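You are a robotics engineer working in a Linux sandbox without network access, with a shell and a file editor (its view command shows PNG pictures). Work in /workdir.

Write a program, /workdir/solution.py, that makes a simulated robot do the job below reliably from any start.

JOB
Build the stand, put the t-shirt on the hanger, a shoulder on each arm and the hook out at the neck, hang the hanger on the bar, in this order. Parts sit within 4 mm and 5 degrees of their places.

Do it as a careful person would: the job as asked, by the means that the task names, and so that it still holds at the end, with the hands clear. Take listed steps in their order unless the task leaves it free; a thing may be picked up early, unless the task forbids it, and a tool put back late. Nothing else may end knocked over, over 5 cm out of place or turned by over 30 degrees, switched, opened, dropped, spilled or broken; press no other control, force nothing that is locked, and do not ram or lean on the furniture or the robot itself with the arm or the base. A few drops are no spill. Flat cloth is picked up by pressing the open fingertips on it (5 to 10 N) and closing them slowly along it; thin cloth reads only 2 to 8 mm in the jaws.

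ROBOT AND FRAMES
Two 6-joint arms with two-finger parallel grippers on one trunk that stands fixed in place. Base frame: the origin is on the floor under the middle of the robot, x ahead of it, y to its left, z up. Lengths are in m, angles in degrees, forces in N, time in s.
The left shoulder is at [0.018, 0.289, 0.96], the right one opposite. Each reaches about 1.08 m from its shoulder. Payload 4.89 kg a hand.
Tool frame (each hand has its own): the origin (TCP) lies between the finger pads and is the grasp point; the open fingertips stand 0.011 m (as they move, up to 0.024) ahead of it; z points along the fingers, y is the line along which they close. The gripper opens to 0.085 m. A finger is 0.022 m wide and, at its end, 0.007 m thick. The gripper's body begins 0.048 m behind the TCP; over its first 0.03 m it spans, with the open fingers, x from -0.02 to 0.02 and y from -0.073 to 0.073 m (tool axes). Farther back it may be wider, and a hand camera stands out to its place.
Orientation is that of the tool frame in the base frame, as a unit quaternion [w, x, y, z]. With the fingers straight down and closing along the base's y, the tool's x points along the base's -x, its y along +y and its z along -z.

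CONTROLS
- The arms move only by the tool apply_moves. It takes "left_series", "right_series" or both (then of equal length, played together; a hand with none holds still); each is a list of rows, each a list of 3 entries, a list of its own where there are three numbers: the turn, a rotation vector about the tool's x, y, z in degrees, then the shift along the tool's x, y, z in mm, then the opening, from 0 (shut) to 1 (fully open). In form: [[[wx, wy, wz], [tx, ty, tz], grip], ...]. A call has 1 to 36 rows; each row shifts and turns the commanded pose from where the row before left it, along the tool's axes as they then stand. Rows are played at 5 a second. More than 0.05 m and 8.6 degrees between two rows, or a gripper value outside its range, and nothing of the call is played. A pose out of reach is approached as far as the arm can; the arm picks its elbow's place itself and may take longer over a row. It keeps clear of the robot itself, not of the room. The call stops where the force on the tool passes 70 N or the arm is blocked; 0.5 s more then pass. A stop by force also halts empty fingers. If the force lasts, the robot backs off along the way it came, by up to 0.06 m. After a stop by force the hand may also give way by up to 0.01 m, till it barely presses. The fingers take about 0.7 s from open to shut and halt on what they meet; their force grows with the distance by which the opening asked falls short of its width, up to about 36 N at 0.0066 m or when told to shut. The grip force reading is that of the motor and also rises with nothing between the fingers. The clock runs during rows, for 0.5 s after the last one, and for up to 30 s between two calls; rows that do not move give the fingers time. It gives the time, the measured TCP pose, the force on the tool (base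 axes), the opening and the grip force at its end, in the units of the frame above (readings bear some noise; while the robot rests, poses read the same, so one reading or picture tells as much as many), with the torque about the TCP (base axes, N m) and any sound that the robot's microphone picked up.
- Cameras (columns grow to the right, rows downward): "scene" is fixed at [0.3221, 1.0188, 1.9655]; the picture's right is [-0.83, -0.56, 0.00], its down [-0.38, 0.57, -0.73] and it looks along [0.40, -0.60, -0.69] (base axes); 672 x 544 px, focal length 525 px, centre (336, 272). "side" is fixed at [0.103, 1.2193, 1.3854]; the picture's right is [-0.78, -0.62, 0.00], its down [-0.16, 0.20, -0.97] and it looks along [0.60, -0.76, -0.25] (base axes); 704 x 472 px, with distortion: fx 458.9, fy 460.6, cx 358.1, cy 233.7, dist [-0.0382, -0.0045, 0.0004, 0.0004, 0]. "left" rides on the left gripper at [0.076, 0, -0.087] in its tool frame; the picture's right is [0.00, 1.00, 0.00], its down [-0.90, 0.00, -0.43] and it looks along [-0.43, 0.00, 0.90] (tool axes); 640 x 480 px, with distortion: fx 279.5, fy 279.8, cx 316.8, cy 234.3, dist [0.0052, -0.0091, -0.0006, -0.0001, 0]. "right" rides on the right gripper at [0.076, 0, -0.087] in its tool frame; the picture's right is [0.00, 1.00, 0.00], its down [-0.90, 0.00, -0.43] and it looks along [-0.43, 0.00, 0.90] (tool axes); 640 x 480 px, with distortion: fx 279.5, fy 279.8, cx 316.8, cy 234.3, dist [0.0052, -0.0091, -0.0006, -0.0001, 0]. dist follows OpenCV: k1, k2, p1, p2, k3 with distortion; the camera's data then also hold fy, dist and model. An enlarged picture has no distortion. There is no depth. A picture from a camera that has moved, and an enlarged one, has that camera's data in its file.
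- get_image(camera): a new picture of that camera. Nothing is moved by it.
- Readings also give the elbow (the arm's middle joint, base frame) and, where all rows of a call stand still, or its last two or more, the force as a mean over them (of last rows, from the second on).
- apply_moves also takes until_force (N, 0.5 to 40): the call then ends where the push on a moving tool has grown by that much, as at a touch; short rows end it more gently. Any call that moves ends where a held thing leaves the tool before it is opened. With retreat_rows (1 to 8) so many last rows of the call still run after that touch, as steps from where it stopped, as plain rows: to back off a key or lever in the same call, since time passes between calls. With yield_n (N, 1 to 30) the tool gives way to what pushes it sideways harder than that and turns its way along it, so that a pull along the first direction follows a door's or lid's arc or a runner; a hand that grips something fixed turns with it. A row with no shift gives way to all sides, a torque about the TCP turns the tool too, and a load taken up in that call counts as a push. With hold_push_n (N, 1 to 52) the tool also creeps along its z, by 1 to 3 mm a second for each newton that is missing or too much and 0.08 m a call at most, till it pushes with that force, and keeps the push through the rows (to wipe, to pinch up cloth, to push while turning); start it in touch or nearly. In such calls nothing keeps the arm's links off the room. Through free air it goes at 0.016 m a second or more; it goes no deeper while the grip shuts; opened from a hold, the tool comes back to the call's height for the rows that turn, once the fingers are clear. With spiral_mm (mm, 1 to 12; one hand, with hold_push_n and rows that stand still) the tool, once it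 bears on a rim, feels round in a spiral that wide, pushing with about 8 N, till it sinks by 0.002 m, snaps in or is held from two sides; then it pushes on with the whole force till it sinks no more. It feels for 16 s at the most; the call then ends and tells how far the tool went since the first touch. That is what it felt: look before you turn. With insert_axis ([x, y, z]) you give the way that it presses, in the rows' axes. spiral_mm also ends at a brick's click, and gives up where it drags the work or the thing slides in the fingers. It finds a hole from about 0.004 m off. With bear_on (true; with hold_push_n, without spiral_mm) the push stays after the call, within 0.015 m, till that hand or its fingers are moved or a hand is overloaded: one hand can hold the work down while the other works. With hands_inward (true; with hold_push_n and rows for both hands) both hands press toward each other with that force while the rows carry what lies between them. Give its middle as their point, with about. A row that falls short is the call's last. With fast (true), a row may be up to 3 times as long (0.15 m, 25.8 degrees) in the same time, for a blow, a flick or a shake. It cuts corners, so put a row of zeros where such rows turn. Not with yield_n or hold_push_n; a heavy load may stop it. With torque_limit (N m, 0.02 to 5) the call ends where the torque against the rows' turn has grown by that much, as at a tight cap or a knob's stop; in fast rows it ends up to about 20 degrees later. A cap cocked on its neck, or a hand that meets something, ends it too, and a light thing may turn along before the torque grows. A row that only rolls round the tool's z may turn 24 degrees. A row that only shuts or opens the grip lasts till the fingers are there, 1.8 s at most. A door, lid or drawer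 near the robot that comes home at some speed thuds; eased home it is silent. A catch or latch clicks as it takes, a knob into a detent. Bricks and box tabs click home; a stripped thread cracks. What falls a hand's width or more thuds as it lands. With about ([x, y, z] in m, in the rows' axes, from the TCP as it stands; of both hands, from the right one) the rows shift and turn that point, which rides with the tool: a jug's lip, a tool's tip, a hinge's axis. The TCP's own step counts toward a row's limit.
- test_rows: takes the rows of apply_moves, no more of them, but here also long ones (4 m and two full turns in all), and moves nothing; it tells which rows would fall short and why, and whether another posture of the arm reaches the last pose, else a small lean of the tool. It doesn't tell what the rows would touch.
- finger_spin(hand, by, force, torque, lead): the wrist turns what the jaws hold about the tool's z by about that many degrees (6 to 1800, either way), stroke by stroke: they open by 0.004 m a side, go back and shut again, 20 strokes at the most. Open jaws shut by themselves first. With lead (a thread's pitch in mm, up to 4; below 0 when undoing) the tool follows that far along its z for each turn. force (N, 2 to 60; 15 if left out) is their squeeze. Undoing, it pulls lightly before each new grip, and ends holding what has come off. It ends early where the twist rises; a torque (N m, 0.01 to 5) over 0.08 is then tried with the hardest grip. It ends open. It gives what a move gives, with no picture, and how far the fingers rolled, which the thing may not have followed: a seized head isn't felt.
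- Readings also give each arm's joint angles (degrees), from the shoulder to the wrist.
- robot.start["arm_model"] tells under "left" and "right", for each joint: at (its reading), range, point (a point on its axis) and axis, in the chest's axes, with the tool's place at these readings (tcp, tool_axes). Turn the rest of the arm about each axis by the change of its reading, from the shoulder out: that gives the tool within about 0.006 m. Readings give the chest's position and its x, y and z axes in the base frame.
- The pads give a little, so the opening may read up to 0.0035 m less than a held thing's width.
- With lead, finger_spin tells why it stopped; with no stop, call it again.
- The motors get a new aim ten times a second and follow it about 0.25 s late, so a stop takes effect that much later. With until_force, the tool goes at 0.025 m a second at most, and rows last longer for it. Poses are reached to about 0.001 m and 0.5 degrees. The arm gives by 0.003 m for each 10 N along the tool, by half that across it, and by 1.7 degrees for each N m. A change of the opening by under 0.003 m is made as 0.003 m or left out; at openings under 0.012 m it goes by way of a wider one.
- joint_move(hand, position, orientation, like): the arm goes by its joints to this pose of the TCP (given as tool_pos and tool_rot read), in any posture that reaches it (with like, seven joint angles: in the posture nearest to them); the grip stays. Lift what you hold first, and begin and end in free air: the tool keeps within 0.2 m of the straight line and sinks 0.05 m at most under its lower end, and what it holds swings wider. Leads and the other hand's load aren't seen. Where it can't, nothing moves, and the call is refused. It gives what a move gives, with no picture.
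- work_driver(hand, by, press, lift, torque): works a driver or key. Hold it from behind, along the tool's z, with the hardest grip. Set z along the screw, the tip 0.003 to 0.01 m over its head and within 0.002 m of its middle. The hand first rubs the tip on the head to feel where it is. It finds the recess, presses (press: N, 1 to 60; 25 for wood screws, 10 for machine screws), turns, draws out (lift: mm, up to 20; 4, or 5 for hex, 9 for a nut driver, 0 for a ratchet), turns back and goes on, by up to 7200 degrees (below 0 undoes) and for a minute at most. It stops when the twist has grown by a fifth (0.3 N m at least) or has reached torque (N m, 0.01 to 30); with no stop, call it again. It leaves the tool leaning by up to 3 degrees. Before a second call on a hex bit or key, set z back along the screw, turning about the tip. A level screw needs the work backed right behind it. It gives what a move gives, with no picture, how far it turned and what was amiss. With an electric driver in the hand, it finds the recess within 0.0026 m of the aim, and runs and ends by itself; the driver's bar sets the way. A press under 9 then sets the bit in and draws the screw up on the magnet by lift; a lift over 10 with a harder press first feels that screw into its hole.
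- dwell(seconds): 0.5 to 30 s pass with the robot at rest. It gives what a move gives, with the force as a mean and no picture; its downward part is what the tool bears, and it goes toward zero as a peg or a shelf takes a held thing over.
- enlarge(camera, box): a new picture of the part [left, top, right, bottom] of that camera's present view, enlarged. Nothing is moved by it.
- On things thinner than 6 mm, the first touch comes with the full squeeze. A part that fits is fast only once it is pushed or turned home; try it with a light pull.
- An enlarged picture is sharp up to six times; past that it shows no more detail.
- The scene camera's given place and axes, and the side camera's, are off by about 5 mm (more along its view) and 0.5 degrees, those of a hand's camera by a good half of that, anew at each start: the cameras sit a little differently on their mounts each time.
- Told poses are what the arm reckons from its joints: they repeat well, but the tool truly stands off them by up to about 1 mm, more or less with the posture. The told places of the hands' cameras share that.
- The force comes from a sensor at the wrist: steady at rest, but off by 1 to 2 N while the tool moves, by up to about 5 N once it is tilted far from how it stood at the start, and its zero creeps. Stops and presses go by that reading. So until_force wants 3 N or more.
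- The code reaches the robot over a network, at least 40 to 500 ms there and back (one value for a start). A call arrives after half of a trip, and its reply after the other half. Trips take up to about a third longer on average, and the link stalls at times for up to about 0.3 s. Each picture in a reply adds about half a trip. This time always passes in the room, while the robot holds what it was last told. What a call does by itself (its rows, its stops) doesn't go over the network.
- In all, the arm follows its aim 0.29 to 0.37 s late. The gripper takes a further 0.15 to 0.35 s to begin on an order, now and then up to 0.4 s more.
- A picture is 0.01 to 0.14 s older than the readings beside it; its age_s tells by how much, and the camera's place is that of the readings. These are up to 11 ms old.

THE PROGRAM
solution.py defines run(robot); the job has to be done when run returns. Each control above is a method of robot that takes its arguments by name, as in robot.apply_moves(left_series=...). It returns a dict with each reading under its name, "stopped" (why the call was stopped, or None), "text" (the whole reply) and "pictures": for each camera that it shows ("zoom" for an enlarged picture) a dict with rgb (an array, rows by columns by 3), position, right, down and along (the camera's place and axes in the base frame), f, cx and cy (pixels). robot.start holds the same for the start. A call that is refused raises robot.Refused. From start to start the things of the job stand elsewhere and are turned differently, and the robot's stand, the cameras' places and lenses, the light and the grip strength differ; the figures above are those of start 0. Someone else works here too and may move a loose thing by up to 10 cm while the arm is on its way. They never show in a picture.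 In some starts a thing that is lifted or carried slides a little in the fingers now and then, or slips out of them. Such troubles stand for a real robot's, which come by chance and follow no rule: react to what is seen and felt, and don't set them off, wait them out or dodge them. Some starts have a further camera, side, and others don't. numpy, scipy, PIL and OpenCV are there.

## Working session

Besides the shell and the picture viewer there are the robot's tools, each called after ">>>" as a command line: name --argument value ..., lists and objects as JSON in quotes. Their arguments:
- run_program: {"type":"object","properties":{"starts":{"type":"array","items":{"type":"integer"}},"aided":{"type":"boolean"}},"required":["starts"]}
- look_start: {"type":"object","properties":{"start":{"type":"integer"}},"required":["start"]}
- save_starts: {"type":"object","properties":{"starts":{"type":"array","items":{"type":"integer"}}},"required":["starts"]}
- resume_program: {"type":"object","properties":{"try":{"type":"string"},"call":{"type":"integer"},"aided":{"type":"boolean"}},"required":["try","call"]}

Start 0 reads:
clock: 0.0
left_tool_pos: [0.3381, 0.1904, 1.4191]
left_tool_rot: [0.0, 0.0, 1.0, 0.0]
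left_force: [0.0, 0.0, 0.0]
left_torque: [0.0, 0.0, 0.0]
left_finger_gap: 0.0851
left_grip_force: 0.1
left_joint angles: [17.7, -5.6, 0.0, 50.3, 44.8, 90.0, 17.7]
left_elbow: [0.0191, 0.4259, 1.3829]
right_tool_pos: [0.3737, -0.1043, 1.4187]
right_tool_rot: [0.0, 0.0, 1.0, 0.0]
right_force: [0.0, 0.0, 0.0]
right_torque: [0.0, 0.0, 0.0]
right_finger_gap: 0.0851
right_grip_force: 0.0
right_joint angles: [27.7, 6.6, 0.0, 38.1, 44.7, 90.0, 27.7]
right_elbow: [0.0999, -0.391, 1.3819]
chest position: [0.0, -0.0001, 0.9601]
chest axes: [[1.0, 0.0, 0.0], [0.0, 1.0, 0.0], [0.0, 0.0, 1.0]]
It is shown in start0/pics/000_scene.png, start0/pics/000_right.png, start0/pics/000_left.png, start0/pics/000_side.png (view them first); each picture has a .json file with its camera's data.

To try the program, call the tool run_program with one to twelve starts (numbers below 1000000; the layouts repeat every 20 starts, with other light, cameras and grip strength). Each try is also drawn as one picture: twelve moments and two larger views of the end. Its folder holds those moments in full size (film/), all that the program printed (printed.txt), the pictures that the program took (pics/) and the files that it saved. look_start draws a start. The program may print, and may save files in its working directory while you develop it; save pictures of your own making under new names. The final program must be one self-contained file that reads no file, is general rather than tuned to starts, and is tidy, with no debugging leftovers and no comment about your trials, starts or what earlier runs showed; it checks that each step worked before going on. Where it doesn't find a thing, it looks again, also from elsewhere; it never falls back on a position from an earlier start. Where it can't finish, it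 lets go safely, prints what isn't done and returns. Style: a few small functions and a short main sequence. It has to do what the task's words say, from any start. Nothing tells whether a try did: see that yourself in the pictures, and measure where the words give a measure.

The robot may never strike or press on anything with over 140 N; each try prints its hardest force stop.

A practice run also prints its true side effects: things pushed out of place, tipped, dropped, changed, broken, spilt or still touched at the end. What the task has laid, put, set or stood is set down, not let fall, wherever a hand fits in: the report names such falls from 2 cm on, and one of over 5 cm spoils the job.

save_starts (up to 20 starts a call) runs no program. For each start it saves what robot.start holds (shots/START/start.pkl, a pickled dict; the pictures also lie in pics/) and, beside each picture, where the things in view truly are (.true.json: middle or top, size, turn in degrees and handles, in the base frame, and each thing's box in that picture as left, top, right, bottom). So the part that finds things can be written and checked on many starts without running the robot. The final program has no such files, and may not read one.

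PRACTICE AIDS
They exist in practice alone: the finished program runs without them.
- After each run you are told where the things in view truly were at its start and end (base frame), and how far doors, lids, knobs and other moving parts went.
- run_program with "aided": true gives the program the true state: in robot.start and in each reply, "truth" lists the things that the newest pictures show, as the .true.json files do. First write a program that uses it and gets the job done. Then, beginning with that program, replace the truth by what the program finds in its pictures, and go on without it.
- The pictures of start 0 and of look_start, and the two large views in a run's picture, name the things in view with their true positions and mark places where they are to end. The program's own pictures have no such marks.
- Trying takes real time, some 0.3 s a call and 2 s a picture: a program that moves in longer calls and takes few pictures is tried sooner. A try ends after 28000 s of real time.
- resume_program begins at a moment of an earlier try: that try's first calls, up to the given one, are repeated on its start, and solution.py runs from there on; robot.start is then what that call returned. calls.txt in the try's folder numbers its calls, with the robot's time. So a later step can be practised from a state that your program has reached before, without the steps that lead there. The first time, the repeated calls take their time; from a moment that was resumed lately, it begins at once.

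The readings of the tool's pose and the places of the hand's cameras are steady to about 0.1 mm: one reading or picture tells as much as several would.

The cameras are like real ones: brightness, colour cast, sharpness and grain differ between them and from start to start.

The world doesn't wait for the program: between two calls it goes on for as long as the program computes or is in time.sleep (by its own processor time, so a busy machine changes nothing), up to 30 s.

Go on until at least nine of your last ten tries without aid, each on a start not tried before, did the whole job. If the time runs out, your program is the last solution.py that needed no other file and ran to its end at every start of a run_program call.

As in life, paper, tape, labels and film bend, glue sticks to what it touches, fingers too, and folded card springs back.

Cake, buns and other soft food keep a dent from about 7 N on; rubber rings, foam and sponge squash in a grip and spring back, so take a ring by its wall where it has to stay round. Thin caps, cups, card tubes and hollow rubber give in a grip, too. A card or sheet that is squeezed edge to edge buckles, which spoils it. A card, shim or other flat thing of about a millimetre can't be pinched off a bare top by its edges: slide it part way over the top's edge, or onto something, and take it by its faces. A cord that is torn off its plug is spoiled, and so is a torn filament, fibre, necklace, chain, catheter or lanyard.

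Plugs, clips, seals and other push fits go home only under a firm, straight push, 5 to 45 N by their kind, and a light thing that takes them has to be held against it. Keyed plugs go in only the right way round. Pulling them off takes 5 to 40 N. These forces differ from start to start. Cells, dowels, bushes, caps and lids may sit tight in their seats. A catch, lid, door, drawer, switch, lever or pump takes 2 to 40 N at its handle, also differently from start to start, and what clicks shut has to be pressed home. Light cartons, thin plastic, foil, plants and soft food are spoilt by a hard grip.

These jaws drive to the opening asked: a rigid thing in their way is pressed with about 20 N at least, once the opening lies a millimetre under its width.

```bash
cd /workdir; ls -laR . | head -50; cat start0/pics/*.json; nproc; free -g; python3 -V
```

```text
.:
total 16
drwxr-xr-x  4 agent agent 4096 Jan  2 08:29 .
drwxr-xr-x 22 root  root  4096 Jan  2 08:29 ..
drwxr-xr-x  2 agent agent 4096 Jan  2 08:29 pics
drwxr-xr-x  3 agent agent 4096 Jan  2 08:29 start0

./pics:
total 8
drwxr-xr-x 2 agent agent 4096 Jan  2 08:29 .
drwxr-xr-x 4 agent agent 4096 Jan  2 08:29 ..

./start0:
total 12
drwxr-xr-x 3 agent agent 4096 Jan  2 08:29 .
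drwxr-xr-x 4 agent agent 4096 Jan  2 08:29 ..
drwxr-xr-x 2 agent agent 4096 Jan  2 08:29 pics

./start0/pics:
total 1764
drwxr-xr-x 2 agent agent   4096 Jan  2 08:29 .
drwxr-xr-x 3 agent agent   4096 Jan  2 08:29 ..
-rw-r--r-- 1 agent agent    274 Jan  1  1970 000_left.json
-rw-r--r-- 1 agent agent 393703 Jan  1  1970 000_left.png
-rw-r--r-- 1 agent agent    275 Jan  1  1970 000_right.json
-rw-r--r-- 1 agent agent 422919 Jan  1  1970 000_right.png
-rw-r--r-- 1 agent agent    199 Jan  1  1970 000_scene.json
-rw-r--r-- 1 agent agent 575067 Jan  1  1970 000_scene.png
-rw-r--r-- 1 agent agent    275 Jan  1  1970 000_side.json
-rw-r--r-- 1 agent agent 377331 Jan  1  1970 000_side.png
{"position": [0.2626, 0.1901, 1.5072], "right": [-0.0012, 1.0, 0.0016], "down": [0.9033, 0.0004, 0.4291], "along": [0.4291, 0.002, -0.9033], "f": 279.5, "cx": 316.8, "cy": 234.3, "fy": 279.8, "dist": [0.0052, -0.0091, -0.0006, -0.0001, 0], "model": "radial", "age_s": 0.047}{"position": [0.2974, -0.1037, 1.5058], "right": [-0.001, 1.0, 0.0009], "down": [0.9031, 0.0005, 0.4294], "along": [0.4294, 0.0012, -0.9031], "f": 279.5, "cx": 316.8, "cy": 234.3, "fy": 279.8, "dist": [0.0052, -0.0091, -0.0006, -0.0001, 0], "model": "radial", "age_s": 0.045}{"position": [0.3221, 1.0188, 1.9655], "right": [-0.8317, -0.5553, 0.0], "down": [-0.3816, 0.5715, -0.7265], "along": [0.4034, -0.6042, -0.6872], "f": 525.0, "cx": 336.0, "cy": 272.0, "age_s": 0.079}{"position": [0.103, 1.2193, 1.3854], "right": [-0.7829, -0.6221, 0.0], "down": [-0.1555, 0.1957, -0.9683], "along": [0.6024, -0.7581, -0.25], "f": 458.9, "cx": 358.1, "cy": 233.7, "fy": 460.6, "dist": [-0.0382, -0.0045, 0.0004, 0.0004, 0], "model": "radial", "age_s": 0.066}2
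               total        used        free      shared  buff/cache   available
Mem:               3           0           3           0           0           3
Swap:              0           0           0
Python 3.13.15
```

View /workdir/start0/pics/000_scene.png

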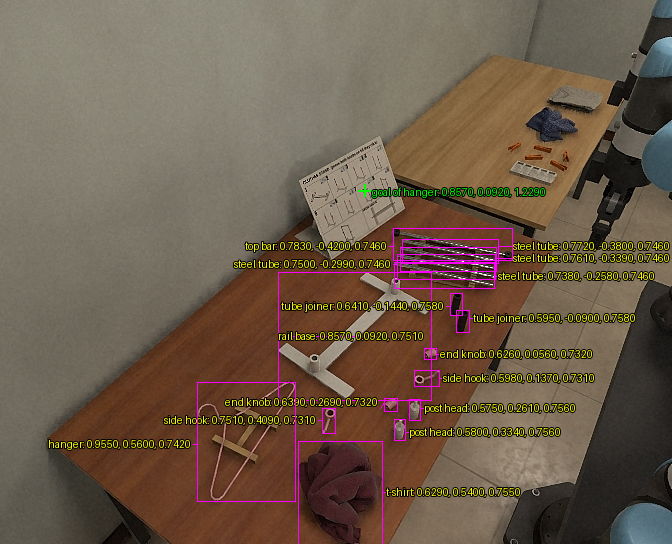

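View /workdir/start0/pics/000_right.png

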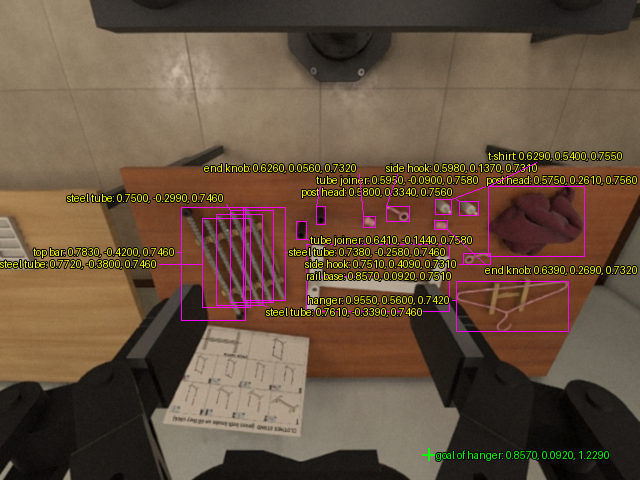

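View /workdir/start0/pics/000_left.png

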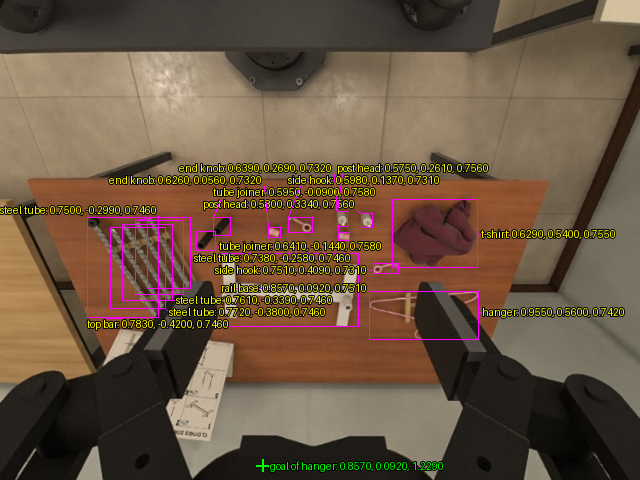

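View /workdir/start0/pics/000_side.png

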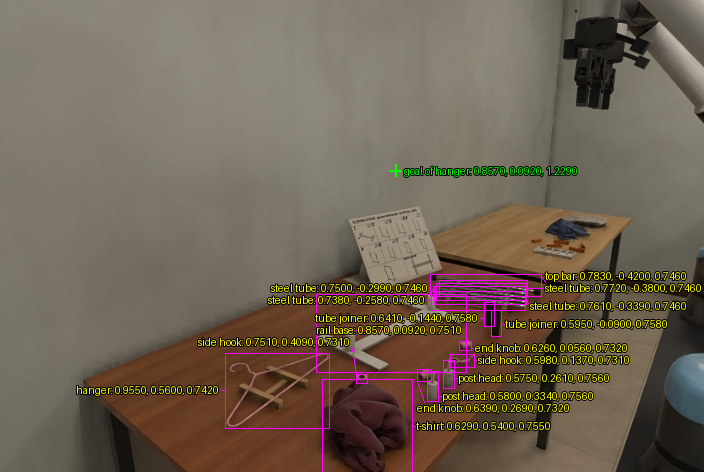

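>>> save_starts --starts '[0,1,2,3,4,5,6,7,8,9,10,11,12,13,14,15,16,17,18,19]'

```text
shots/0: start.pkl, pics/000_scene.true.json, pics/000_right.true.json, pics/000_left.true.json, pics/000_side.true.json
shots/1: start.pkl, pics/000_scene.true.json, pics/000_right.true.json, pics/000_left.true.json, pics/000_side.true.json
shots/2: start.pkl, pics/000_scene.true.json, pics/000_right.true.json, pics/000_left.true.json, pics/000_side.true.json
shots/3: start.pkl, pics/000_scene.true.json, pics/000_right.true.json, pics/000_left.true.json, pics/000_side.true.json
shots/4: start.pkl, pics/000_scene.true.json, pics/000_right.true.json, pics/000_left.true.json, pics/000_side.true.json
shots/5: start.pkl, pics/000_scene.true.json, pics/000_right.true.json, pics/000_left.true.json, pics/000_side.true.json
shots/6: start.pkl, pics/000_scene.true.json, pics/000_right.true.json, pics/000_left.true.json, pics/000_side.true.json
shots/7: start.pkl, pics/000_scene.true.json, pics/000_right.true.json, pics/000_left.true.json, pics/000_side.true.json
shots/8: start.pkl, pics/000_scene.true.json, pics/000_right.true.json, pics/000_left.true.json, pics/000_side.true.json
shots/9: start.pkl, pics/000_scene.true.json, pics/000_right.true.json, pics/000_left.true.json, pics/000_side.true.json
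shots/10: start.pkl, pics/000_scene.true.json, pics/000_right.true.json, pics/000_left.true.json, pics/000_side.true.json
shots/11: start.pkl, pics/000_scene.true.json, pics/000_right.true.json, pics/000_left.true.json, pics/000_side.true.json
shots/12: start.pkl, pics/000_scene.true.json, pics/000_right.true.json, pics/000_left.true.json, pics/000_side.true.json
shots/13: start.pkl, pics/000_scene.true.json, pics/000_right.true.json, pics/000_left.true.json, pics/000_side.true.json
shots/14: start.pkl, pics/000_scene.true.json, pics/000_right.true.json, pics/000_left.true.json, pics/000_side.true.json
shots/15: start.pkl, pics/000_scene.true.json, pics/000_right.true.json, pics/000_left.true.json, pics/000_side.true.json
shots/16: start.pkl, pics/000_scene.true.json, pics/000_right.true.json, pics/000_left.true.json, pics/000_side.true.json
shots/17: start.pkl, pics/000_scene.true.json, pics/000_right.true.json, pics/000_left.true.json, pics/000_side.true.json
shots/18: start.pkl, pics/000_scene.true.json, pics/000_right.true.json, pics/000_left.true.json, pics/000_side.true.json
shots/19: start.pkl, pics/000_scene.true.json, pics/000_right.true.json, pics/000_left.true.json, pics/000_side.true.json
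```

```bash
cd /workdir; ls shots/0/pics; cat shots/0/pics/000_scene.true.json; echo; python3 -c "
import pickle
s=pickle.load(open('shots/0/start.pkl','rb'))
for k,v in s.items():
    if k=='pictures':
        for c,p in v.items(): print(c,{a:(b if a!='rgb' else b.shape) for a,b in p.items()})
    else: print(k,':',v)
"; pip list 2>/dev/null; which gcc g++ cc clang
```

```text
000_left.json
000_left.png
000_left.true.json
000_right.json
000_right.png
000_right.true.json
000_scene.json
000_scene.png
000_scene.true.json
000_side.json
000_side.png
000_side.true.json
{"time_s": 0.0, "things": [{"name": "rail base", "centre": [0.857, 0.092, 0.751], "size": [0.44, 0.26, 0.062], "yaw": -95.0, "tilt": 0, "foot_top_z": [0.72, 0.782], "box": [278, 272, 431, 400]}, {"name": "steel tube", "centre": [0.738, -0.258, 0.746], "size": [0.016, 0.016, 0.335], "yaw": -75.0, "tilt": 90, "foot_top_z": [0.737, 0.755], "box": [394, 262, 494, 288]}, {"name": "steel tube", "centre": [0.761, -0.339, 0.746], "size": [0.016, 0.016, 0.335], "yaw": -75.0, "tilt": 90, "foot_top_z": [0.737, 0.755], "box": [400, 247, 496, 271]}, {"name": "tube joiner", "centre": [0.641, -0.144, 0.758], "size": [0.025, 0.025, 0.076], "yaw": 121.0, "tilt": 0, "foot_top_z": [0.72, 0.796], "box": [450, 293, 462, 315]}, {"name": "side hook", "centre": [0.751, 0.409, 0.731], "size": [0.077, 0.027, 0.023], "yaw": 107.0, "tilt": 2, "foot_top_z": [0.718, 0.743], "box": [322, 408, 335, 433]}, {"name": "post head", "centre": [0.58, 0.334, 0.756], "size": [0.025, 0.025, 0.072], "yaw": -23.0, "tilt": 0, "foot_top_z": [0.72, 0.792], "box": [394, 419, 405, 440]}, {"name": "steel tube", "centre": [0.75, -0.299, 0.746], "size": [0.016, 0.016, 0.335], "yaw": -75.0, "tilt": 90, "foot_top_z": [0.737, 0.755], "box": [397, 254, 495, 279]},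 {"name": "steel tube", "centre": [0.772, -0.38, 0.746], "size": [0.016, 0.016, 0.335], "yaw": -75.0, "tilt": 90, "foot_top_z": [0.737, 0.755], "box": [402, 239, 498, 263]}, {"name": "tube joiner", "centre": [0.595, -0.09, 0.758], "size": [0.025, 0.025, 0.076], "yaw": 6.0, "tilt": 0, "foot_top_z": [0.72, 0.796], "box": [456, 310, 469, 332]}, {"name": "side hook", "centre": [0.598, 0.137, 0.731], "size": [0.077, 0.027, 0.023], "yaw": -121.0, "tilt": 2, "foot_top_z": [0.718, 0.743], "box": [414, 370, 439, 386]}, {"name": "post head", "centre": [0.575, 0.261, 0.756], "size": [0.025, 0.025, 0.072], "yaw": 61.0, "tilt": 0, "foot_top_z": [0.72, 0.792], "box": [409, 399, 420, 420]}, {"name": "top bar", "centre": [0.783, -0.42, 0.746], "size": [0.427, 0.027, 0.016], "yaw": 15.0, "tilt": 8, "foot_top_z": [0.736, 0.756], "box": [393, 228, 512, 260]}, {"name": "end knob", "centre": [0.626, 0.056, 0.732], "size": [0.025, 0.025, 0.032], "yaw": 62.0, "tilt": 85, "foot_top_z": [0.718, 0.746], "box": [424, 348, 436, 359]}, {"name": "end knob", "centre": [0.639, 0.269, 0.732], "size": [0.025, 0.025, 0.032], "yaw": 76.0, "tilt": 85, "foot_top_z": [0.718, 0.746], "box": [384, 398, 397, 411]}, {"name": "t-shirt", "centre": [0.629, 0.54, 0.755], "corners": [[0.532, 0.633, 0.734], [0.536, 0.516, 0.745], [0.648, 0.42, 0.723], [0.738, 0.557, 0.723]], "top_z": 0.824, "own_corners": [[0.596, 0.523, 0.734], [0.562, 0.552, 0.721], [0.607, 0.495, 0.721], [0.542, 0.607, 0.721]], "lies_open": 0.15, "neck": [0.671, 0.555, 0.722], "box": [298, 441, 382, 544]}, {"name": "hanger", "centre": [0.955, 0.56, 0.742], "size": [0.367, 0.005, 0.198], "yaw": -83.0, "tilt": 90, "foot_top_z": [0.74, 0.745], "box": [197, 382, 295, 501]}]}
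stopped : None
text : clock: 0.0
left_tool_pos: [0.3381, 0.1904, 1.4191]
left_tool_rot: [0.0, 0.0, 1.0, 0.0]
left_force: [0.0, 0.0, 0.0]
left_torque: [0.0, 0.0, 0.0]
left_finger_gap: 0.0851
left_grip_force: 0.1
left_joint angles: [17.7, -5.6, 0.0, 50.3, 44.8, 90.0, 17.7]
left_elbow: [0.0191, 0.4259, 1.3829]
right_tool_pos: [0.3737, -0.1043, 1.4187]
right_tool_rot: [0.0, 0.0, 1.0, 0.0]
right_force: [0.0, 0.0, 0.0]
right_torque: [0.0, 0.0, 0.0]
right_finger_gap: 0.0851
right_grip_force: 0.0
right_joint angles: [27.7, 6.6, 0.0, 38.1, 44.7, 90.0, 27.7]
right_elbow: [0.0999, -0.391, 1.3819]
chest position: [0.0, -0.0001, 0.9601]
chest axes: [[1.0, 0.0, 0.0], [0.0, 1.0, 0.0], [0.0, 0.0, 1.0]]
clock : 0.0
left_tool_pos : [0.3381, 0.1904, 1.4191]
left_tool_rot : [0.0, 0.0, 1.0, 0.0]
left_force : [0.0, 0.0, 0.0]
left_torque : [0.0, 0.0, 0.0]
left_finger_gap : 0.0851
left_grip_force : 0.1
left_joint angles : [17.7, -5.6, 0.0, 50.3, 44.8, 90.0, 17.7]
left_elbow : [0.0191, 0.4259, 1.3829]
right_tool_pos : [0.3737, -0.1043, 1.4187]
right_tool_rot : [0.0, 0.0, 1.0, 0.0]
right_force : [0.0, 0.0, 0.0]
right_torque : [0.0, 0.0, 0.0]
right_finger_gap : 0.0851
right_grip_force : 0.0
right_joint angles : [27.7, 6.6, 0.0, 38.1, 44.7, 90.0, 27.7]
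right_elbow : [0.0999, -0.391, 1.3819]
chest position : [0.0, -0.0001, 0.9601]
chest axes : [[1.0, 0.0, 0.0], [0.0, 1.0, 0.0], [0.0, 0.0, 1.0]]
scene {'position': array([0.3221, 1.0188, 1.9655]), 'right': array([-0.8317, -0.5553,  0.    ]), 'down': array([-0.3816,  0.5715, -0.7265]), 'along': array([ 0.4034, -0.6042, -0.6872]), 'f': 525.0, 'cx': 336.0, 'cy': 272.0, 'age_s': 0.079, 'rgb': (544, 672, 3)}
right {'position': array([ 0.2974, -0.1037,  1.5058]), 'right': array([-1.e-03,  1.e+00,  9.e-04]), 'down': array([9.031e-01, 5.000e-04, 4.294e-01]), 'along': array([ 0.4294,  0.0012, -0.9031]), 'f': 279.5, 'cx': 316.8, 'cy': 234.3, 'fy': 279.8, 'dist': array([ 0.0052, -0.0091, -0.0006, -0.0001,  0.    ]), 'model': 'radial', 'age_s': 0.045, 'rgb': (480, 640, 3)}
left {'position': array([0.2626, 0.1901, 1.5072]), 'right': array([-0.0012,  1.    ,  0.0016]), 'down': array([9.033e-01, 4.000e-04, 4.291e-01]), 'along': array([ 0.4291,  0.002 , -0.9033]), 'f': 279.5, 'cx': 316.8, 'cy': 234.3, 'fy': 279.8, 'dist': array([ 0.0052, -0.0091, -0.0006, -0.0001,  0.    ]), 'model': 'radial', 'age_s': 0.047, 'rgb': (480, 640, 3)}
side {'position': array([0.103 , 1.2193, 1.3854]), 'right': array([-0.7829, -0.6221,  0.    ]), 'down': array([-0.1555,  0.1957, -0.9683]), 'along': array([ 0.6024, -0.7581, -0.25  ]), 'f': 458.9, 'cx': 358.1, 'cy': 233.7, 'fy': 460.6, 'dist': array([-0.0382, -0.0045,  0.0004,  0.0004,  0.    ]), 'model': 'radial', 'age_s': 0.066, 'rgb': (472, 704, 3)}
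arm_model : {'left': {'at': [17.73, -5.55, 0.0, 50.33, 44.76, 90.0, 17.75], 'range': [[-170.0, 170.0], [-95.0, 112.0], [0.0, 0.0], [2.0, 164.0], [-66.0, 273.0], [-170.0, 170.0], [-175.0, 175.0]], 'point': [[0.06, 0.42, 0.0], [0.018, 0.2886, 0.0], [0.018, 0.2886, 0.0], [0.0187, 0.4259, 0.423], [0.2817, 0.3418, 0.7012], [0.243, 0.2208, 0.7012], [0.3383, 0.1904, 0.6012]], 'axis': [[0.0, 0.0, -1.0], [0.3046, 0.9525, 0.0], [0.0, 0.0, 0.0], [0.3046, 0.9525, 0.0], [-0.3046, -0.9525, 0.0], [0.9525, -0.3046, -0.0004], [0.0004, -0.0002, 1.0]], 'slides': [False, False, False, False, False, False, False], 'tcp': [0.3382, 0.1904, 0.4592], 'tool_axes': [[-1.0, -0.0003, 0.0004], [-0.0003, 1.0, 0.0002], [-0.0004, 0.0002, -1.0]]}, 'right': {'at': [27.68, 6.58, 0.0, 38.13, 44.69, 90.03, 27.67], 'range': [[-170.0, 170.0], [-95.0, 112.0], [0.0, 0.0], [2.0, 164.0], [-66.0, 273.0], [-170.0, 170.0], [-175.0, 175.0]], 'point': [[0.06, -0.42, 0.0], [-0.0041, -0.2978, 0.0], [-0.0041, -0.2978, 0.0], [0.0999, -0.3912, 0.4222], [0.3441, -0.2631, 0.7008], [0.2851, -0.1506, 0.7008], [0.3736, -0.1042, 0.6008]], 'axis': [[0.0, 0.0, 1.0], [-0.4645, 0.8856, 0.0], [0.0, 0.0, 0.0], [-0.4645, 0.8856, 0.0], [0.4645, -0.8856, 0.0], [-0.8856, -0.4645, 0.0002], [0.0, -0.0005, -1.0]], 'slides': [False, False, False, False, False, False, False], 'tcp': [0.3736, -0.1043, 0.4587], 'tool_axes': [[-1.0, -0.0001, 0.0], [-0.0001, 1.0, -0.0005], [0.0, -0.0005, -1.0]]}}which: no gcc in (/usr/local/sbin:/usr/local/bin:/usr/sbin:/usr/bin:/sbin:/bin)
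which: no g++ in (/usr/local/sbin:/usr/local/bin:/usr/sbin:/usr/bin:/sbin:/bin)
which: no cc in (/usr/local/sbin:/usr/local/bin:/usr/sbin:/usr/bin:/sbin:/bin)
which: no clang in (/usr/local/sbin:/usr/local/bin:/usr/sbin:/usr/bin:/sbin:/bin)
```

```bash
cd /workdir; python3 - <<'E'
import json,glob
for s in range(20):
    th={}
    for c in ['scene','left','right','side']:
        try: t=json.load(open(f'shots/{s}/pics/000_{c}.true.json'))
        except Exception as e: print('no',c); continue
        for x in t['things']:
            th[(x['name'],tuple(x['centre']))]=x
    print('START',s)
    for k,x in sorted(th.items()):
        if x['name']=='t-shirt': print('  ',x['name'],x['centre'],x['top_z'],x['lies_open'])
        elif s<3 or x['name'] in('rail base','hanger','top bar'): print('  ',x['name'],x['centre'],x['size'],x['yaw'],x['tilt'],x['foot_top_z'])
E
python3 -c "
import numpy, scipy, cv2, PIL; print(numpy.__version__, scipy.__version__, cv2.__version__, PIL.__version__)
import importlib
for m in ['matplotlib','torch','sklearn','skimage','mujoco','numba']:
    try: importlib.import_module(m); print(m,'ok')
    except Exception as e: print(m,'no')
"
```

```text
START 0
   end knob [0.626, 0.056, 0.732] [0.025, 0.025, 0.032] 62.0 85 [0.718, 0.746]
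   end knob [0.639, 0.269, 0.732] [0.025, 0.025, 0.032] 76.0 85 [0.718, 0.746]
   hanger [0.955, 0.56, 0.742] [0.367, 0.005, 0.198] -83.0 90 [0.74, 0.745]
   post head [0.575, 0.261, 0.756] [0.025, 0.025, 0.072] 61.0 0 [0.72, 0.792]
   post head [0.58, 0.334, 0.756] [0.025, 0.025, 0.072] -23.0 0 [0.72, 0.792]
   rail base [0.857, 0.092, 0.751] [0.44, 0.26, 0.062] -95.0 0 [0.72, 0.782]
   side hook [0.598, 0.137, 0.731] [0.077, 0.027, 0.023] -121.0 2 [0.718, 0.743]
   side hook [0.751, 0.409, 0.731] [0.077, 0.027, 0.023] 107.0 2 [0.718, 0.743]
   steel tube [0.738, -0.258, 0.746] [0.016, 0.016, 0.335] -75.0 90 [0.737, 0.755]
   steel tube [0.75, -0.299, 0.746] [0.016, 0.016, 0.335] -75.0 90 [0.737, 0.755]
   steel tube [0.761, -0.339, 0.746] [0.016, 0.016, 0.335] -75.0 90 [0.737, 0.755]
   steel tube [0.772, -0.38, 0.746] [0.016, 0.016, 0.335] -75.0 90 [0.737, 0.755]
   t-shirt [0.629, 0.54, 0.755] 0.824 0.15
   top bar [0.783, -0.42, 0.746] [0.427, 0.027, 0.016] 15.0 8 [0.736, 0.756]
   tube joiner [0.595, -0.09, 0.758] [0.025, 0.025, 0.076] 6.0 0 [0.72, 0.796]
   tube joiner [0.641, -0.144, 0.758] [0.025, 0.025, 0.076] 121.0 0 [0.72, 0.796]
START 1
   end knob [0.625, -0.143, 0.732] [0.025, 0.025, 0.032] 176.0 85 [0.718, 0.746]
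   end knob [0.754, 0.193, 0.732] [0.025, 0.025, 0.032] -142.0 85 [0.718, 0.746]
   hanger [0.984, 0.307, 0.742] [0.367, 0.005, 0.198] -97.0 90 [0.74, 0.745]
   post head [0.571, -0.258, 0.756] [0.025, 0.025, 0.072] 177.0 0 [0.72, 0.792]
   post head [0.603, -0.012, 0.756] [0.025, 0.025, 0.072] -25.0 0 [0.72, 0.792]
   rail base [0.846, -0.191, 0.751] [0.44, 0.26, 0.062] -90.0 0 [0.72, 0.782]
   side hook [0.606, -0.069, 0.731] [0.077, 0.027, 0.023] -164.0 2 [0.718, 0.743]
   side hook [0.736, 0.078, 0.731] [0.077, 0.027, 0.023] 166.0 2 [0.718, 0.743]
   steel tube [0.797, -0.629, 0.746] [0.016, 0.016, 0.335] -100.0 90 [0.737, 0.755]
   steel tube [0.805, -0.588, 0.746] [0.016, 0.016, 0.335] -100.0 90 [0.737, 0.755]
   steel tube [0.812, -0.547, 0.746] [0.016, 0.016, 0.335] -100.0 90 [0.737, 0.755]
   steel tube [0.82, -0.505, 0.746] [0.016, 0.016, 0.335] -100.0 90 [0.737, 0.755]
   t-shirt [0.629, 0.29, 0.755] 0.824 0.15
   top bar [0.79, -0.671, 0.746] [0.427, 0.027, 0.016] -10.0 8 [0.736, 0.756]
   tube joiner [0.551, -0.188, 0.758] [0.025, 0.025, 0.076] -159.0 0 [0.72, 0.796]
   tube joiner [0.631, -0.283, 0.758] [0.025, 0.025, 0.076] 46.0 0 [0.72, 0.796]
START 2
   end knob [0.597, 0.116, 0.732] [0.025, 0.025, 0.032] -60.0 85 [0.718, 0.746]
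   end knob [0.824, 0.264, 0.732] [0.025, 0.025, 0.032] 96.0 85 [0.718, 0.746]
   hanger [1.046, 0.401, 0.742] [0.367, 0.005, 0.198] -88.0 90 [0.74, 0.745]
   post head [0.697, -0.27, 0.756] [0.025, 0.025, 0.072] 82.0 0 [0.72, 0.792]
   post head [0.703, -0.16, 0.756] [0.025, 0.025, 0.072] 147.0 0 [0.72, 0.792]
   rail base [0.882, -0.073, 0.751] [0.44, 0.26, 0.062] -90.0 0 [0.72, 0.782]
   side hook [0.686, -0.001, 0.731] [0.077, 0.027, 0.023] -130.0 2 [0.718, 0.743]
   side hook [0.748, 0.222, 0.731] [0.077, 0.027, 0.023] 15.0 2 [0.718, 0.743]
   steel tube [0.805, -0.381, 0.746] [0.016, 0.016, 0.335] -87.0 90 [0.737, 0.755]
   steel tube [0.807, -0.423, 0.746] [0.016, 0.016, 0.335] -87.0 90 [0.737, 0.755]
   steel tube [0.809, -0.465, 0.746] [0.016, 0.016, 0.335] -87.0 90 [0.737, 0.755]
   steel tube [0.811, -0.507, 0.746] [0.016, 0.016, 0.335] -87.0 90 [0.737, 0.755]
   t-shirt [0.729, 0.39, 0.755] 0.824 0.15
   top bar [0.814, -0.548, 0.746] [0.427, 0.027, 0.016] 3.0 8 [0.736, 0.756]
   tube joiner [0.645, 0.21, 0.758] [0.025, 0.025, 0.076] -97.0 0 [0.72, 0.796]
   tube joiner [0.678, -0.11, 0.758] [0.025, 0.025, 0.076] -131.0 0 [0.72, 0.796]
START 3
   hanger [0.987, 0.521, 0.742] [0.367, 0.005, 0.198] -107.0 90 [0.74, 0.745]
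   rail base [0.856, 0.036, 0.751] [0.44, 0.26, 0.062] -79.0 0 [0.72, 0.782]
   t-shirt [0.679, 0.49, 0.755] 0.824 0.15
   top bar [0.8, -0.434, 0.746] [0.427, 0.027, 0.016] -9.0 8 [0.736, 0.756]
START 4
   hanger [1.018, 0.514, 0.742] [0.367, 0.005, 0.198] -68.0 90 [0.74, 0.745]
   rail base [0.903, 0.053, 0.751] [0.44, 0.26, 0.062] -89.0 0 [0.72, 0.782]
   t-shirt [0.679, 0.49, 0.755] 0.824 0.15
   top bar [0.847, -0.467, 0.746] [0.427, 0.027, 0.016] 17.0 8 [0.736, 0.756]
START 5
   hanger [0.959, 0.437, 0.742] [0.367, 0.005, 0.198] -82.0 90 [0.74, 0.745]
   rail base [0.908, -0.017, 0.751] [0.44, 0.26, 0.062] -83.0 0 [0.72, 0.782]
   t-shirt [0.679, 0.44, 0.755] 0.824 0.15
   top bar [0.85, -0.486, 0.746] [0.427, 0.027, 0.016] -8.0 8 [0.736, 0.756]
START 6
   hanger [1.007, 0.406, 0.742] [0.367, 0.005, 0.198] -90.0 90 [0.74, 0.745]
   rail base [0.947, -0.068, 0.751] [0.44, 0.26, 0.062] -85.0 0 [0.72, 0.782]
   t-shirt [0.729, 0.39, 0.755] 0.824 0.15
   top bar [0.817, -0.517, 0.746] [0.427, 0.027, 0.016] -2.0 8 [0.736, 0.756]
START 7
   hanger [0.991, 0.378, 0.742] [0.367, 0.005, 0.198] -88.0 90 [0.74, 0.745]
   rail base [0.906, -0.087, 0.751] [0.44, 0.26, 0.062] -91.0 0 [0.72, 0.782]
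   t-shirt [0.729, 0.39, 0.755] 0.824 0.15
   top bar [0.901, -0.565, 0.746] [0.427, 0.027, 0.016] 18.0 8 [0.736, 0.756]
START 8
   hanger [0.974, 0.439, 0.742] [0.367, 0.005, 0.198] -93.0 90 [0.74, 0.745]
   rail base [0.899, -0.039, 0.751] [0.44, 0.26, 0.062] -92.0 0 [0.72, 0.782]
   t-shirt [0.679, 0.44, 0.755] 0.824 0.15
   top bar [0.829, -0.486, 0.746] [0.427, 0.027, 0.016] -7.0 8 [0.736, 0.756]
START 9
   hanger [0.994, 0.387, 0.742] [0.367, 0.005, 0.198] -105.0 90 [0.74, 0.745]
   rail base [0.915, -0.058, 0.751] [0.44, 0.26, 0.062] -87.0 0 [0.72, 0.782]
   t-shirt [0.729, 0.39, 0.755] 0.824 0.15
   top bar [0.809, -0.565, 0.746] [0.427, 0.027, 0.016] -9.0 8 [0.736, 0.756]
START 10
   hanger [0.997, 0.413, 0.742] [0.367, 0.005, 0.198] -96.0 90 [0.74, 0.745]
   rail base [0.913, -0.038, 0.751] [0.44, 0.26, 0.062] -94.0 0 [0.72, 0.782]
   t-shirt [0.679, 0.39, 0.755] 0.824 0.15
   top bar [0.802, -0.556, 0.746] [0.427, 0.027, 0.016] 4.0 8 [0.736, 0.756]
START 11
   hanger [0.92, 0.479, 0.742] [0.367, 0.005, 0.198] -98.0 90 [0.74, 0.745]
   rail base [0.901, -0.022, 0.751] [0.44, 0.26, 0.062] -84.0 0 [0.72, 0.782]
   t-shirt [0.679, 0.44, 0.755] 0.824 0.15
   top bar [0.706, -0.486, 0.746] [0.427, 0.027, 0.016] -5.0 8 [0.736, 0.756]
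START 12
   hanger [1.012, 0.449, 0.742] [0.367, 0.005, 0.198] -88.0 90 [0.74, 0.745]
   rail base [0.888, 0.003, 0.751] [0.44, 0.26, 0.062] -86.0 0 [0.72, 0.782]
   t-shirt [0.679, 0.44, 0.755] 0.824 0.15
   top bar [0.774, -0.507, 0.746] [0.427, 0.027, 0.016] -8.0 8 [0.736, 0.756]
START 13
   hanger [0.999, 0.378, 0.742] [0.367, 0.005, 0.198] -78.0 90 [0.74, 0.745]
   rail base [0.927, -0.067, 0.751] [0.44, 0.26, 0.062] -91.0 0 [0.72, 0.782]
   t-shirt [0.729, 0.39, 0.755] 0.824 0.15
   top bar [0.89, -0.546, 0.746] [0.427, 0.027, 0.016] -16.0 8 [0.736, 0.756]
START 14
   hanger [0.969, 0.581, 0.742] [0.367, 0.005, 0.198] -83.0 90 [0.74, 0.745]
   rail base [0.897, 0.083, 0.751] [0.44, 0.26, 0.062] -93.0 0 [0.72, 0.782]
   t-shirt [0.679, 0.54, 0.755] 0.824 0.15
   top bar [0.842, -0.395, 0.746] [0.427, 0.027, 0.016] -7.0 8 [0.736, 0.756]
START 15
   hanger [0.936, 0.423, 0.742] [0.367, 0.005, 0.198] -82.0 90 [0.74, 0.745]
   rail base [0.926, -0.033, 0.751] [0.44, 0.26, 0.062] -89.0 0 [0.72, 0.782]
   t-shirt [0.679, 0.39, 0.755] 0.824 0.15
   top bar [0.778, -0.536, 0.746] [0.427, 0.027, 0.016] -19.0 8 [0.736, 0.756]
START 16
   hanger [0.967, 0.482, 0.742] [0.367, 0.005, 0.198] -101.0 90 [0.74, 0.745]
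   rail base [0.915, 0.01, 0.751] [0.44, 0.26, 0.062] -88.0 0 [0.72, 0.782]
   t-shirt [0.679, 0.44, 0.755] 0.824 0.15
   top bar [0.755, -0.465, 0.746] [0.427, 0.027, 0.016] -9.0 8 [0.736, 0.756]
START 17
   hanger [0.956, 0.479, 0.742] [0.367, 0.005, 0.198] -75.0 90 [0.74, 0.745]
   rail base [0.91, -0.022, 0.751] [0.44, 0.26, 0.062] -91.0 0 [0.72, 0.782]
   t-shirt [0.679, 0.44, 0.755] 0.824 0.15
   top bar [0.815, -0.509, 0.746] [0.427, 0.027, 0.016] -19.0 8 [0.736, 0.756]
START 18
   hanger [0.956, 0.388, 0.742] [0.367, 0.005, 0.198] -81.0 90 [0.74, 0.745]
   rail base [0.916, -0.052, 0.751] [0.44, 0.26, 0.062] -87.0 0 [0.72, 0.782]
   t-shirt [0.679, 0.39, 0.755] 0.824 0.15
   top bar [0.771, -0.534, 0.746] [0.427, 0.027, 0.016] -6.0 8 [0.736, 0.756]
START 19
   hanger [0.985, 0.389, 0.742] [0.367, 0.005, 0.198] -86.0 90 [0.74, 0.745]
   rail base [0.939, -0.061, 0.751] [0.44, 0.26, 0.062] -91.0 0 [0.72, 0.782]
   t-shirt [0.729, 0.39, 0.755] 0.824 0.15
   top bar [0.901, -0.546, 0.746] [0.427, 0.027, 0.016] -17.0 8 [0.736, 0.756]
2.3.5 1.16.1 4.12.0 12.3.0
matplotlib no
torch no
sklearn no
skimage no
mujoco ok
numba no
```

```bash
cd /workdir; mkdir -p dev; python3 - <<'E'
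import pickle, numpy as np, cv2
ims=[]
for s in range(20):
    st=pickle.load(open(f'shots/{s}/start.pkl','rb'))
    im=st['pictures']['scene']['rgb']
    print(s,im.shape, st['pictures']['scene']['position'], st['pictures']['scene']['f'], st['left_tool_pos'], st['right_tool_pos'], st['chest position'],st['pictures']['left']['f'],st['pictures']['left']['rgb'].shape)
    im=cv2.resize(im,(480,390),interpolation=cv2.INTER_AREA).copy()
    cv2.putText(im,str(s),(10,30),0,1,(255,255,0),2)
    ims.append(im)
for k in range(2):
    m=np.vstack([np.hstack((ims[k*12:]+[ims[0]*0]*4)[r*4:r*4+4]) for r in range(3 if k==0 else 2)])
    cv2.imwrite(f'dev/scenes{k}.png',m[...,::-1])
E
```

```text
0 (544, 672, 3) [0.3221 1.0188 1.9655] 525.0 [0.3381, 0.1904, 1.4191] [0.3737, -0.1043, 1.4187] [0.0, -0.0001, 0.9601] 279.5 (480, 640, 3)
1 (544, 672, 3) [-0.066  -1.1851  2.1258] 639.6 [0.3594, 0.1469, 1.4192] [0.3383, -0.189, 1.4195] [0.0001, 0.0001, 0.96] 279.5 (480, 640, 3)
2 (544, 672, 3) [0.2939 0.9887 1.7769] 540.2 [0.3572, 0.1518, 1.4407] [0.376, -0.0947, 1.4204] [-0.0, 0.0, 0.9601] 279.5 (480, 640, 3)
3 (544, 672, 3) [0.1779 0.8508 2.0375] 576.6 [0.3503, 0.1674, 1.42] [0.3701, -0.1153, 1.4204] [0.0, -0.0, 0.9597] 279.5 (480, 640, 3)
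4 (544, 672, 3) [0.5133 0.8514 2.1748] 552.8 [0.3377, 0.1909, 1.4191] [0.3834, -0.0587, 1.419] [-0.0002, -0.0001, 0.9599] 279.5 (480, 640, 3)
5 (544, 672, 3) [ 0.3601 -0.0721  2.3262] 627.5 [0.3596, 0.1464, 1.419] [0.3586, -0.1485, 1.419] [-0.0001, 0.0001, 0.96] 279.5 (480, 640, 3)
6 (544, 672, 3) [ 0.396  -0.1681  2.3042] 621.1 [0.3381, 0.191, 1.4195] [0.3641, -0.1352, 1.4197] [-0.0, -0.0001, 0.96] 279.5 (480, 640, 3)
7 (544, 672, 3) [0.3903 1.0141 2.2819] 706.1 [0.3535, 0.159, 1.4199] [0.3655, -0.1322, 1.4196] [0.0, 0.0001, 0.96] 279.5 (480, 640, 3)
8 (544, 672, 3) [0.523  0.3016 2.3354] 566.1 [0.326, 0.2106, 1.4192] [0.3785, -0.0853, 1.4194] [-0.0002, -0.0, 0.96] 279.5 (480, 640, 3)
9 (544, 672, 3) [0.3672 1.0057 1.792 ] 533.5 [0.3648, 0.1323, 1.4195] [0.3622, -0.1392, 1.4191] [-0.0002, 0.0001, 0.9599] 279.5 (480, 640, 3)
10 (544, 672, 3) [ 0.4125 -0.4224  2.3341] 615.5 [0.3467, 0.1737, 1.4188] [0.361, -0.1403, 1.4187] [-0.0, -0.0001, 0.9599] 279.5 (480, 640, 3)
11 (544, 672, 3) [ 0.4555 -0.8393  1.9456] 436.2 [0.3292, 0.2039, 1.4197] [0.3691, -0.1169, 1.4188] [-0.0002, 0.0001, 0.96] 279.5 (480, 640, 3)
12 (544, 672, 3) [ 0.3327 -0.1775  2.3418] 692.0 [0.3505, 0.1654, 1.4406] [0.369, -0.1185, 1.419] [0.0001, -0.0, 0.9599] 279.5 (480, 640, 3)
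13 (544, 672, 3) [ 0.2973 -0.0616  2.3134] 641.3 [0.3532, 0.161, 1.4192] [0.356, -0.1545, 1.4194] [0.0, -0.0, 0.96] 279.5 (480, 640, 3)
14 (544, 672, 3) [0.3324 1.0503 1.9246] 527.7 [0.3464, 0.1747, 1.4194] [0.3694, -0.1184, 1.419] [0.0, 0.0001, 0.9599] 279.5 (480, 640, 3)
15 (544, 672, 3) [0.2954 0.8713 1.9187] 521.9 [0.3572, 0.1517, 1.4203] [0.3439, -0.1803, 1.4201] [-0.0001, -0.0002, 0.9599] 279.5 (480, 640, 3)
16 (544, 672, 3) [ 0.3573 -0.6024  2.194 ] 526.0 [0.3382, 0.1909, 1.4191] [0.3733, -0.1071, 1.4187] [0.0001, 0.0002, 0.9602] 279.5 (480, 640, 3)
17 (544, 672, 3) [0.353  0.8614 2.0517] 522.7 [0.3404, 0.1855, 1.4193] [0.3756, -0.0958, 1.4187] [-0.0001, 0.0001, 0.9599] 279.5 (480, 640, 3)
18 (544, 672, 3) [ 0.3807 -0.0894  2.3159] 652.5 [0.3522, 0.1625, 1.4203] [0.3527, -0.1615, 1.4197] [0.0, -0.0002, 0.9601] 279.5 (480, 640, 3)
19 (544, 672, 3) [0.1653 1.0857 2.1051] 692.6 [0.3641, 0.1347, 1.4191] [0.3691, -0.1189, 1.4192] [0.0, -0.0, 0.9599] 279.5 (480, 640, 3)
```

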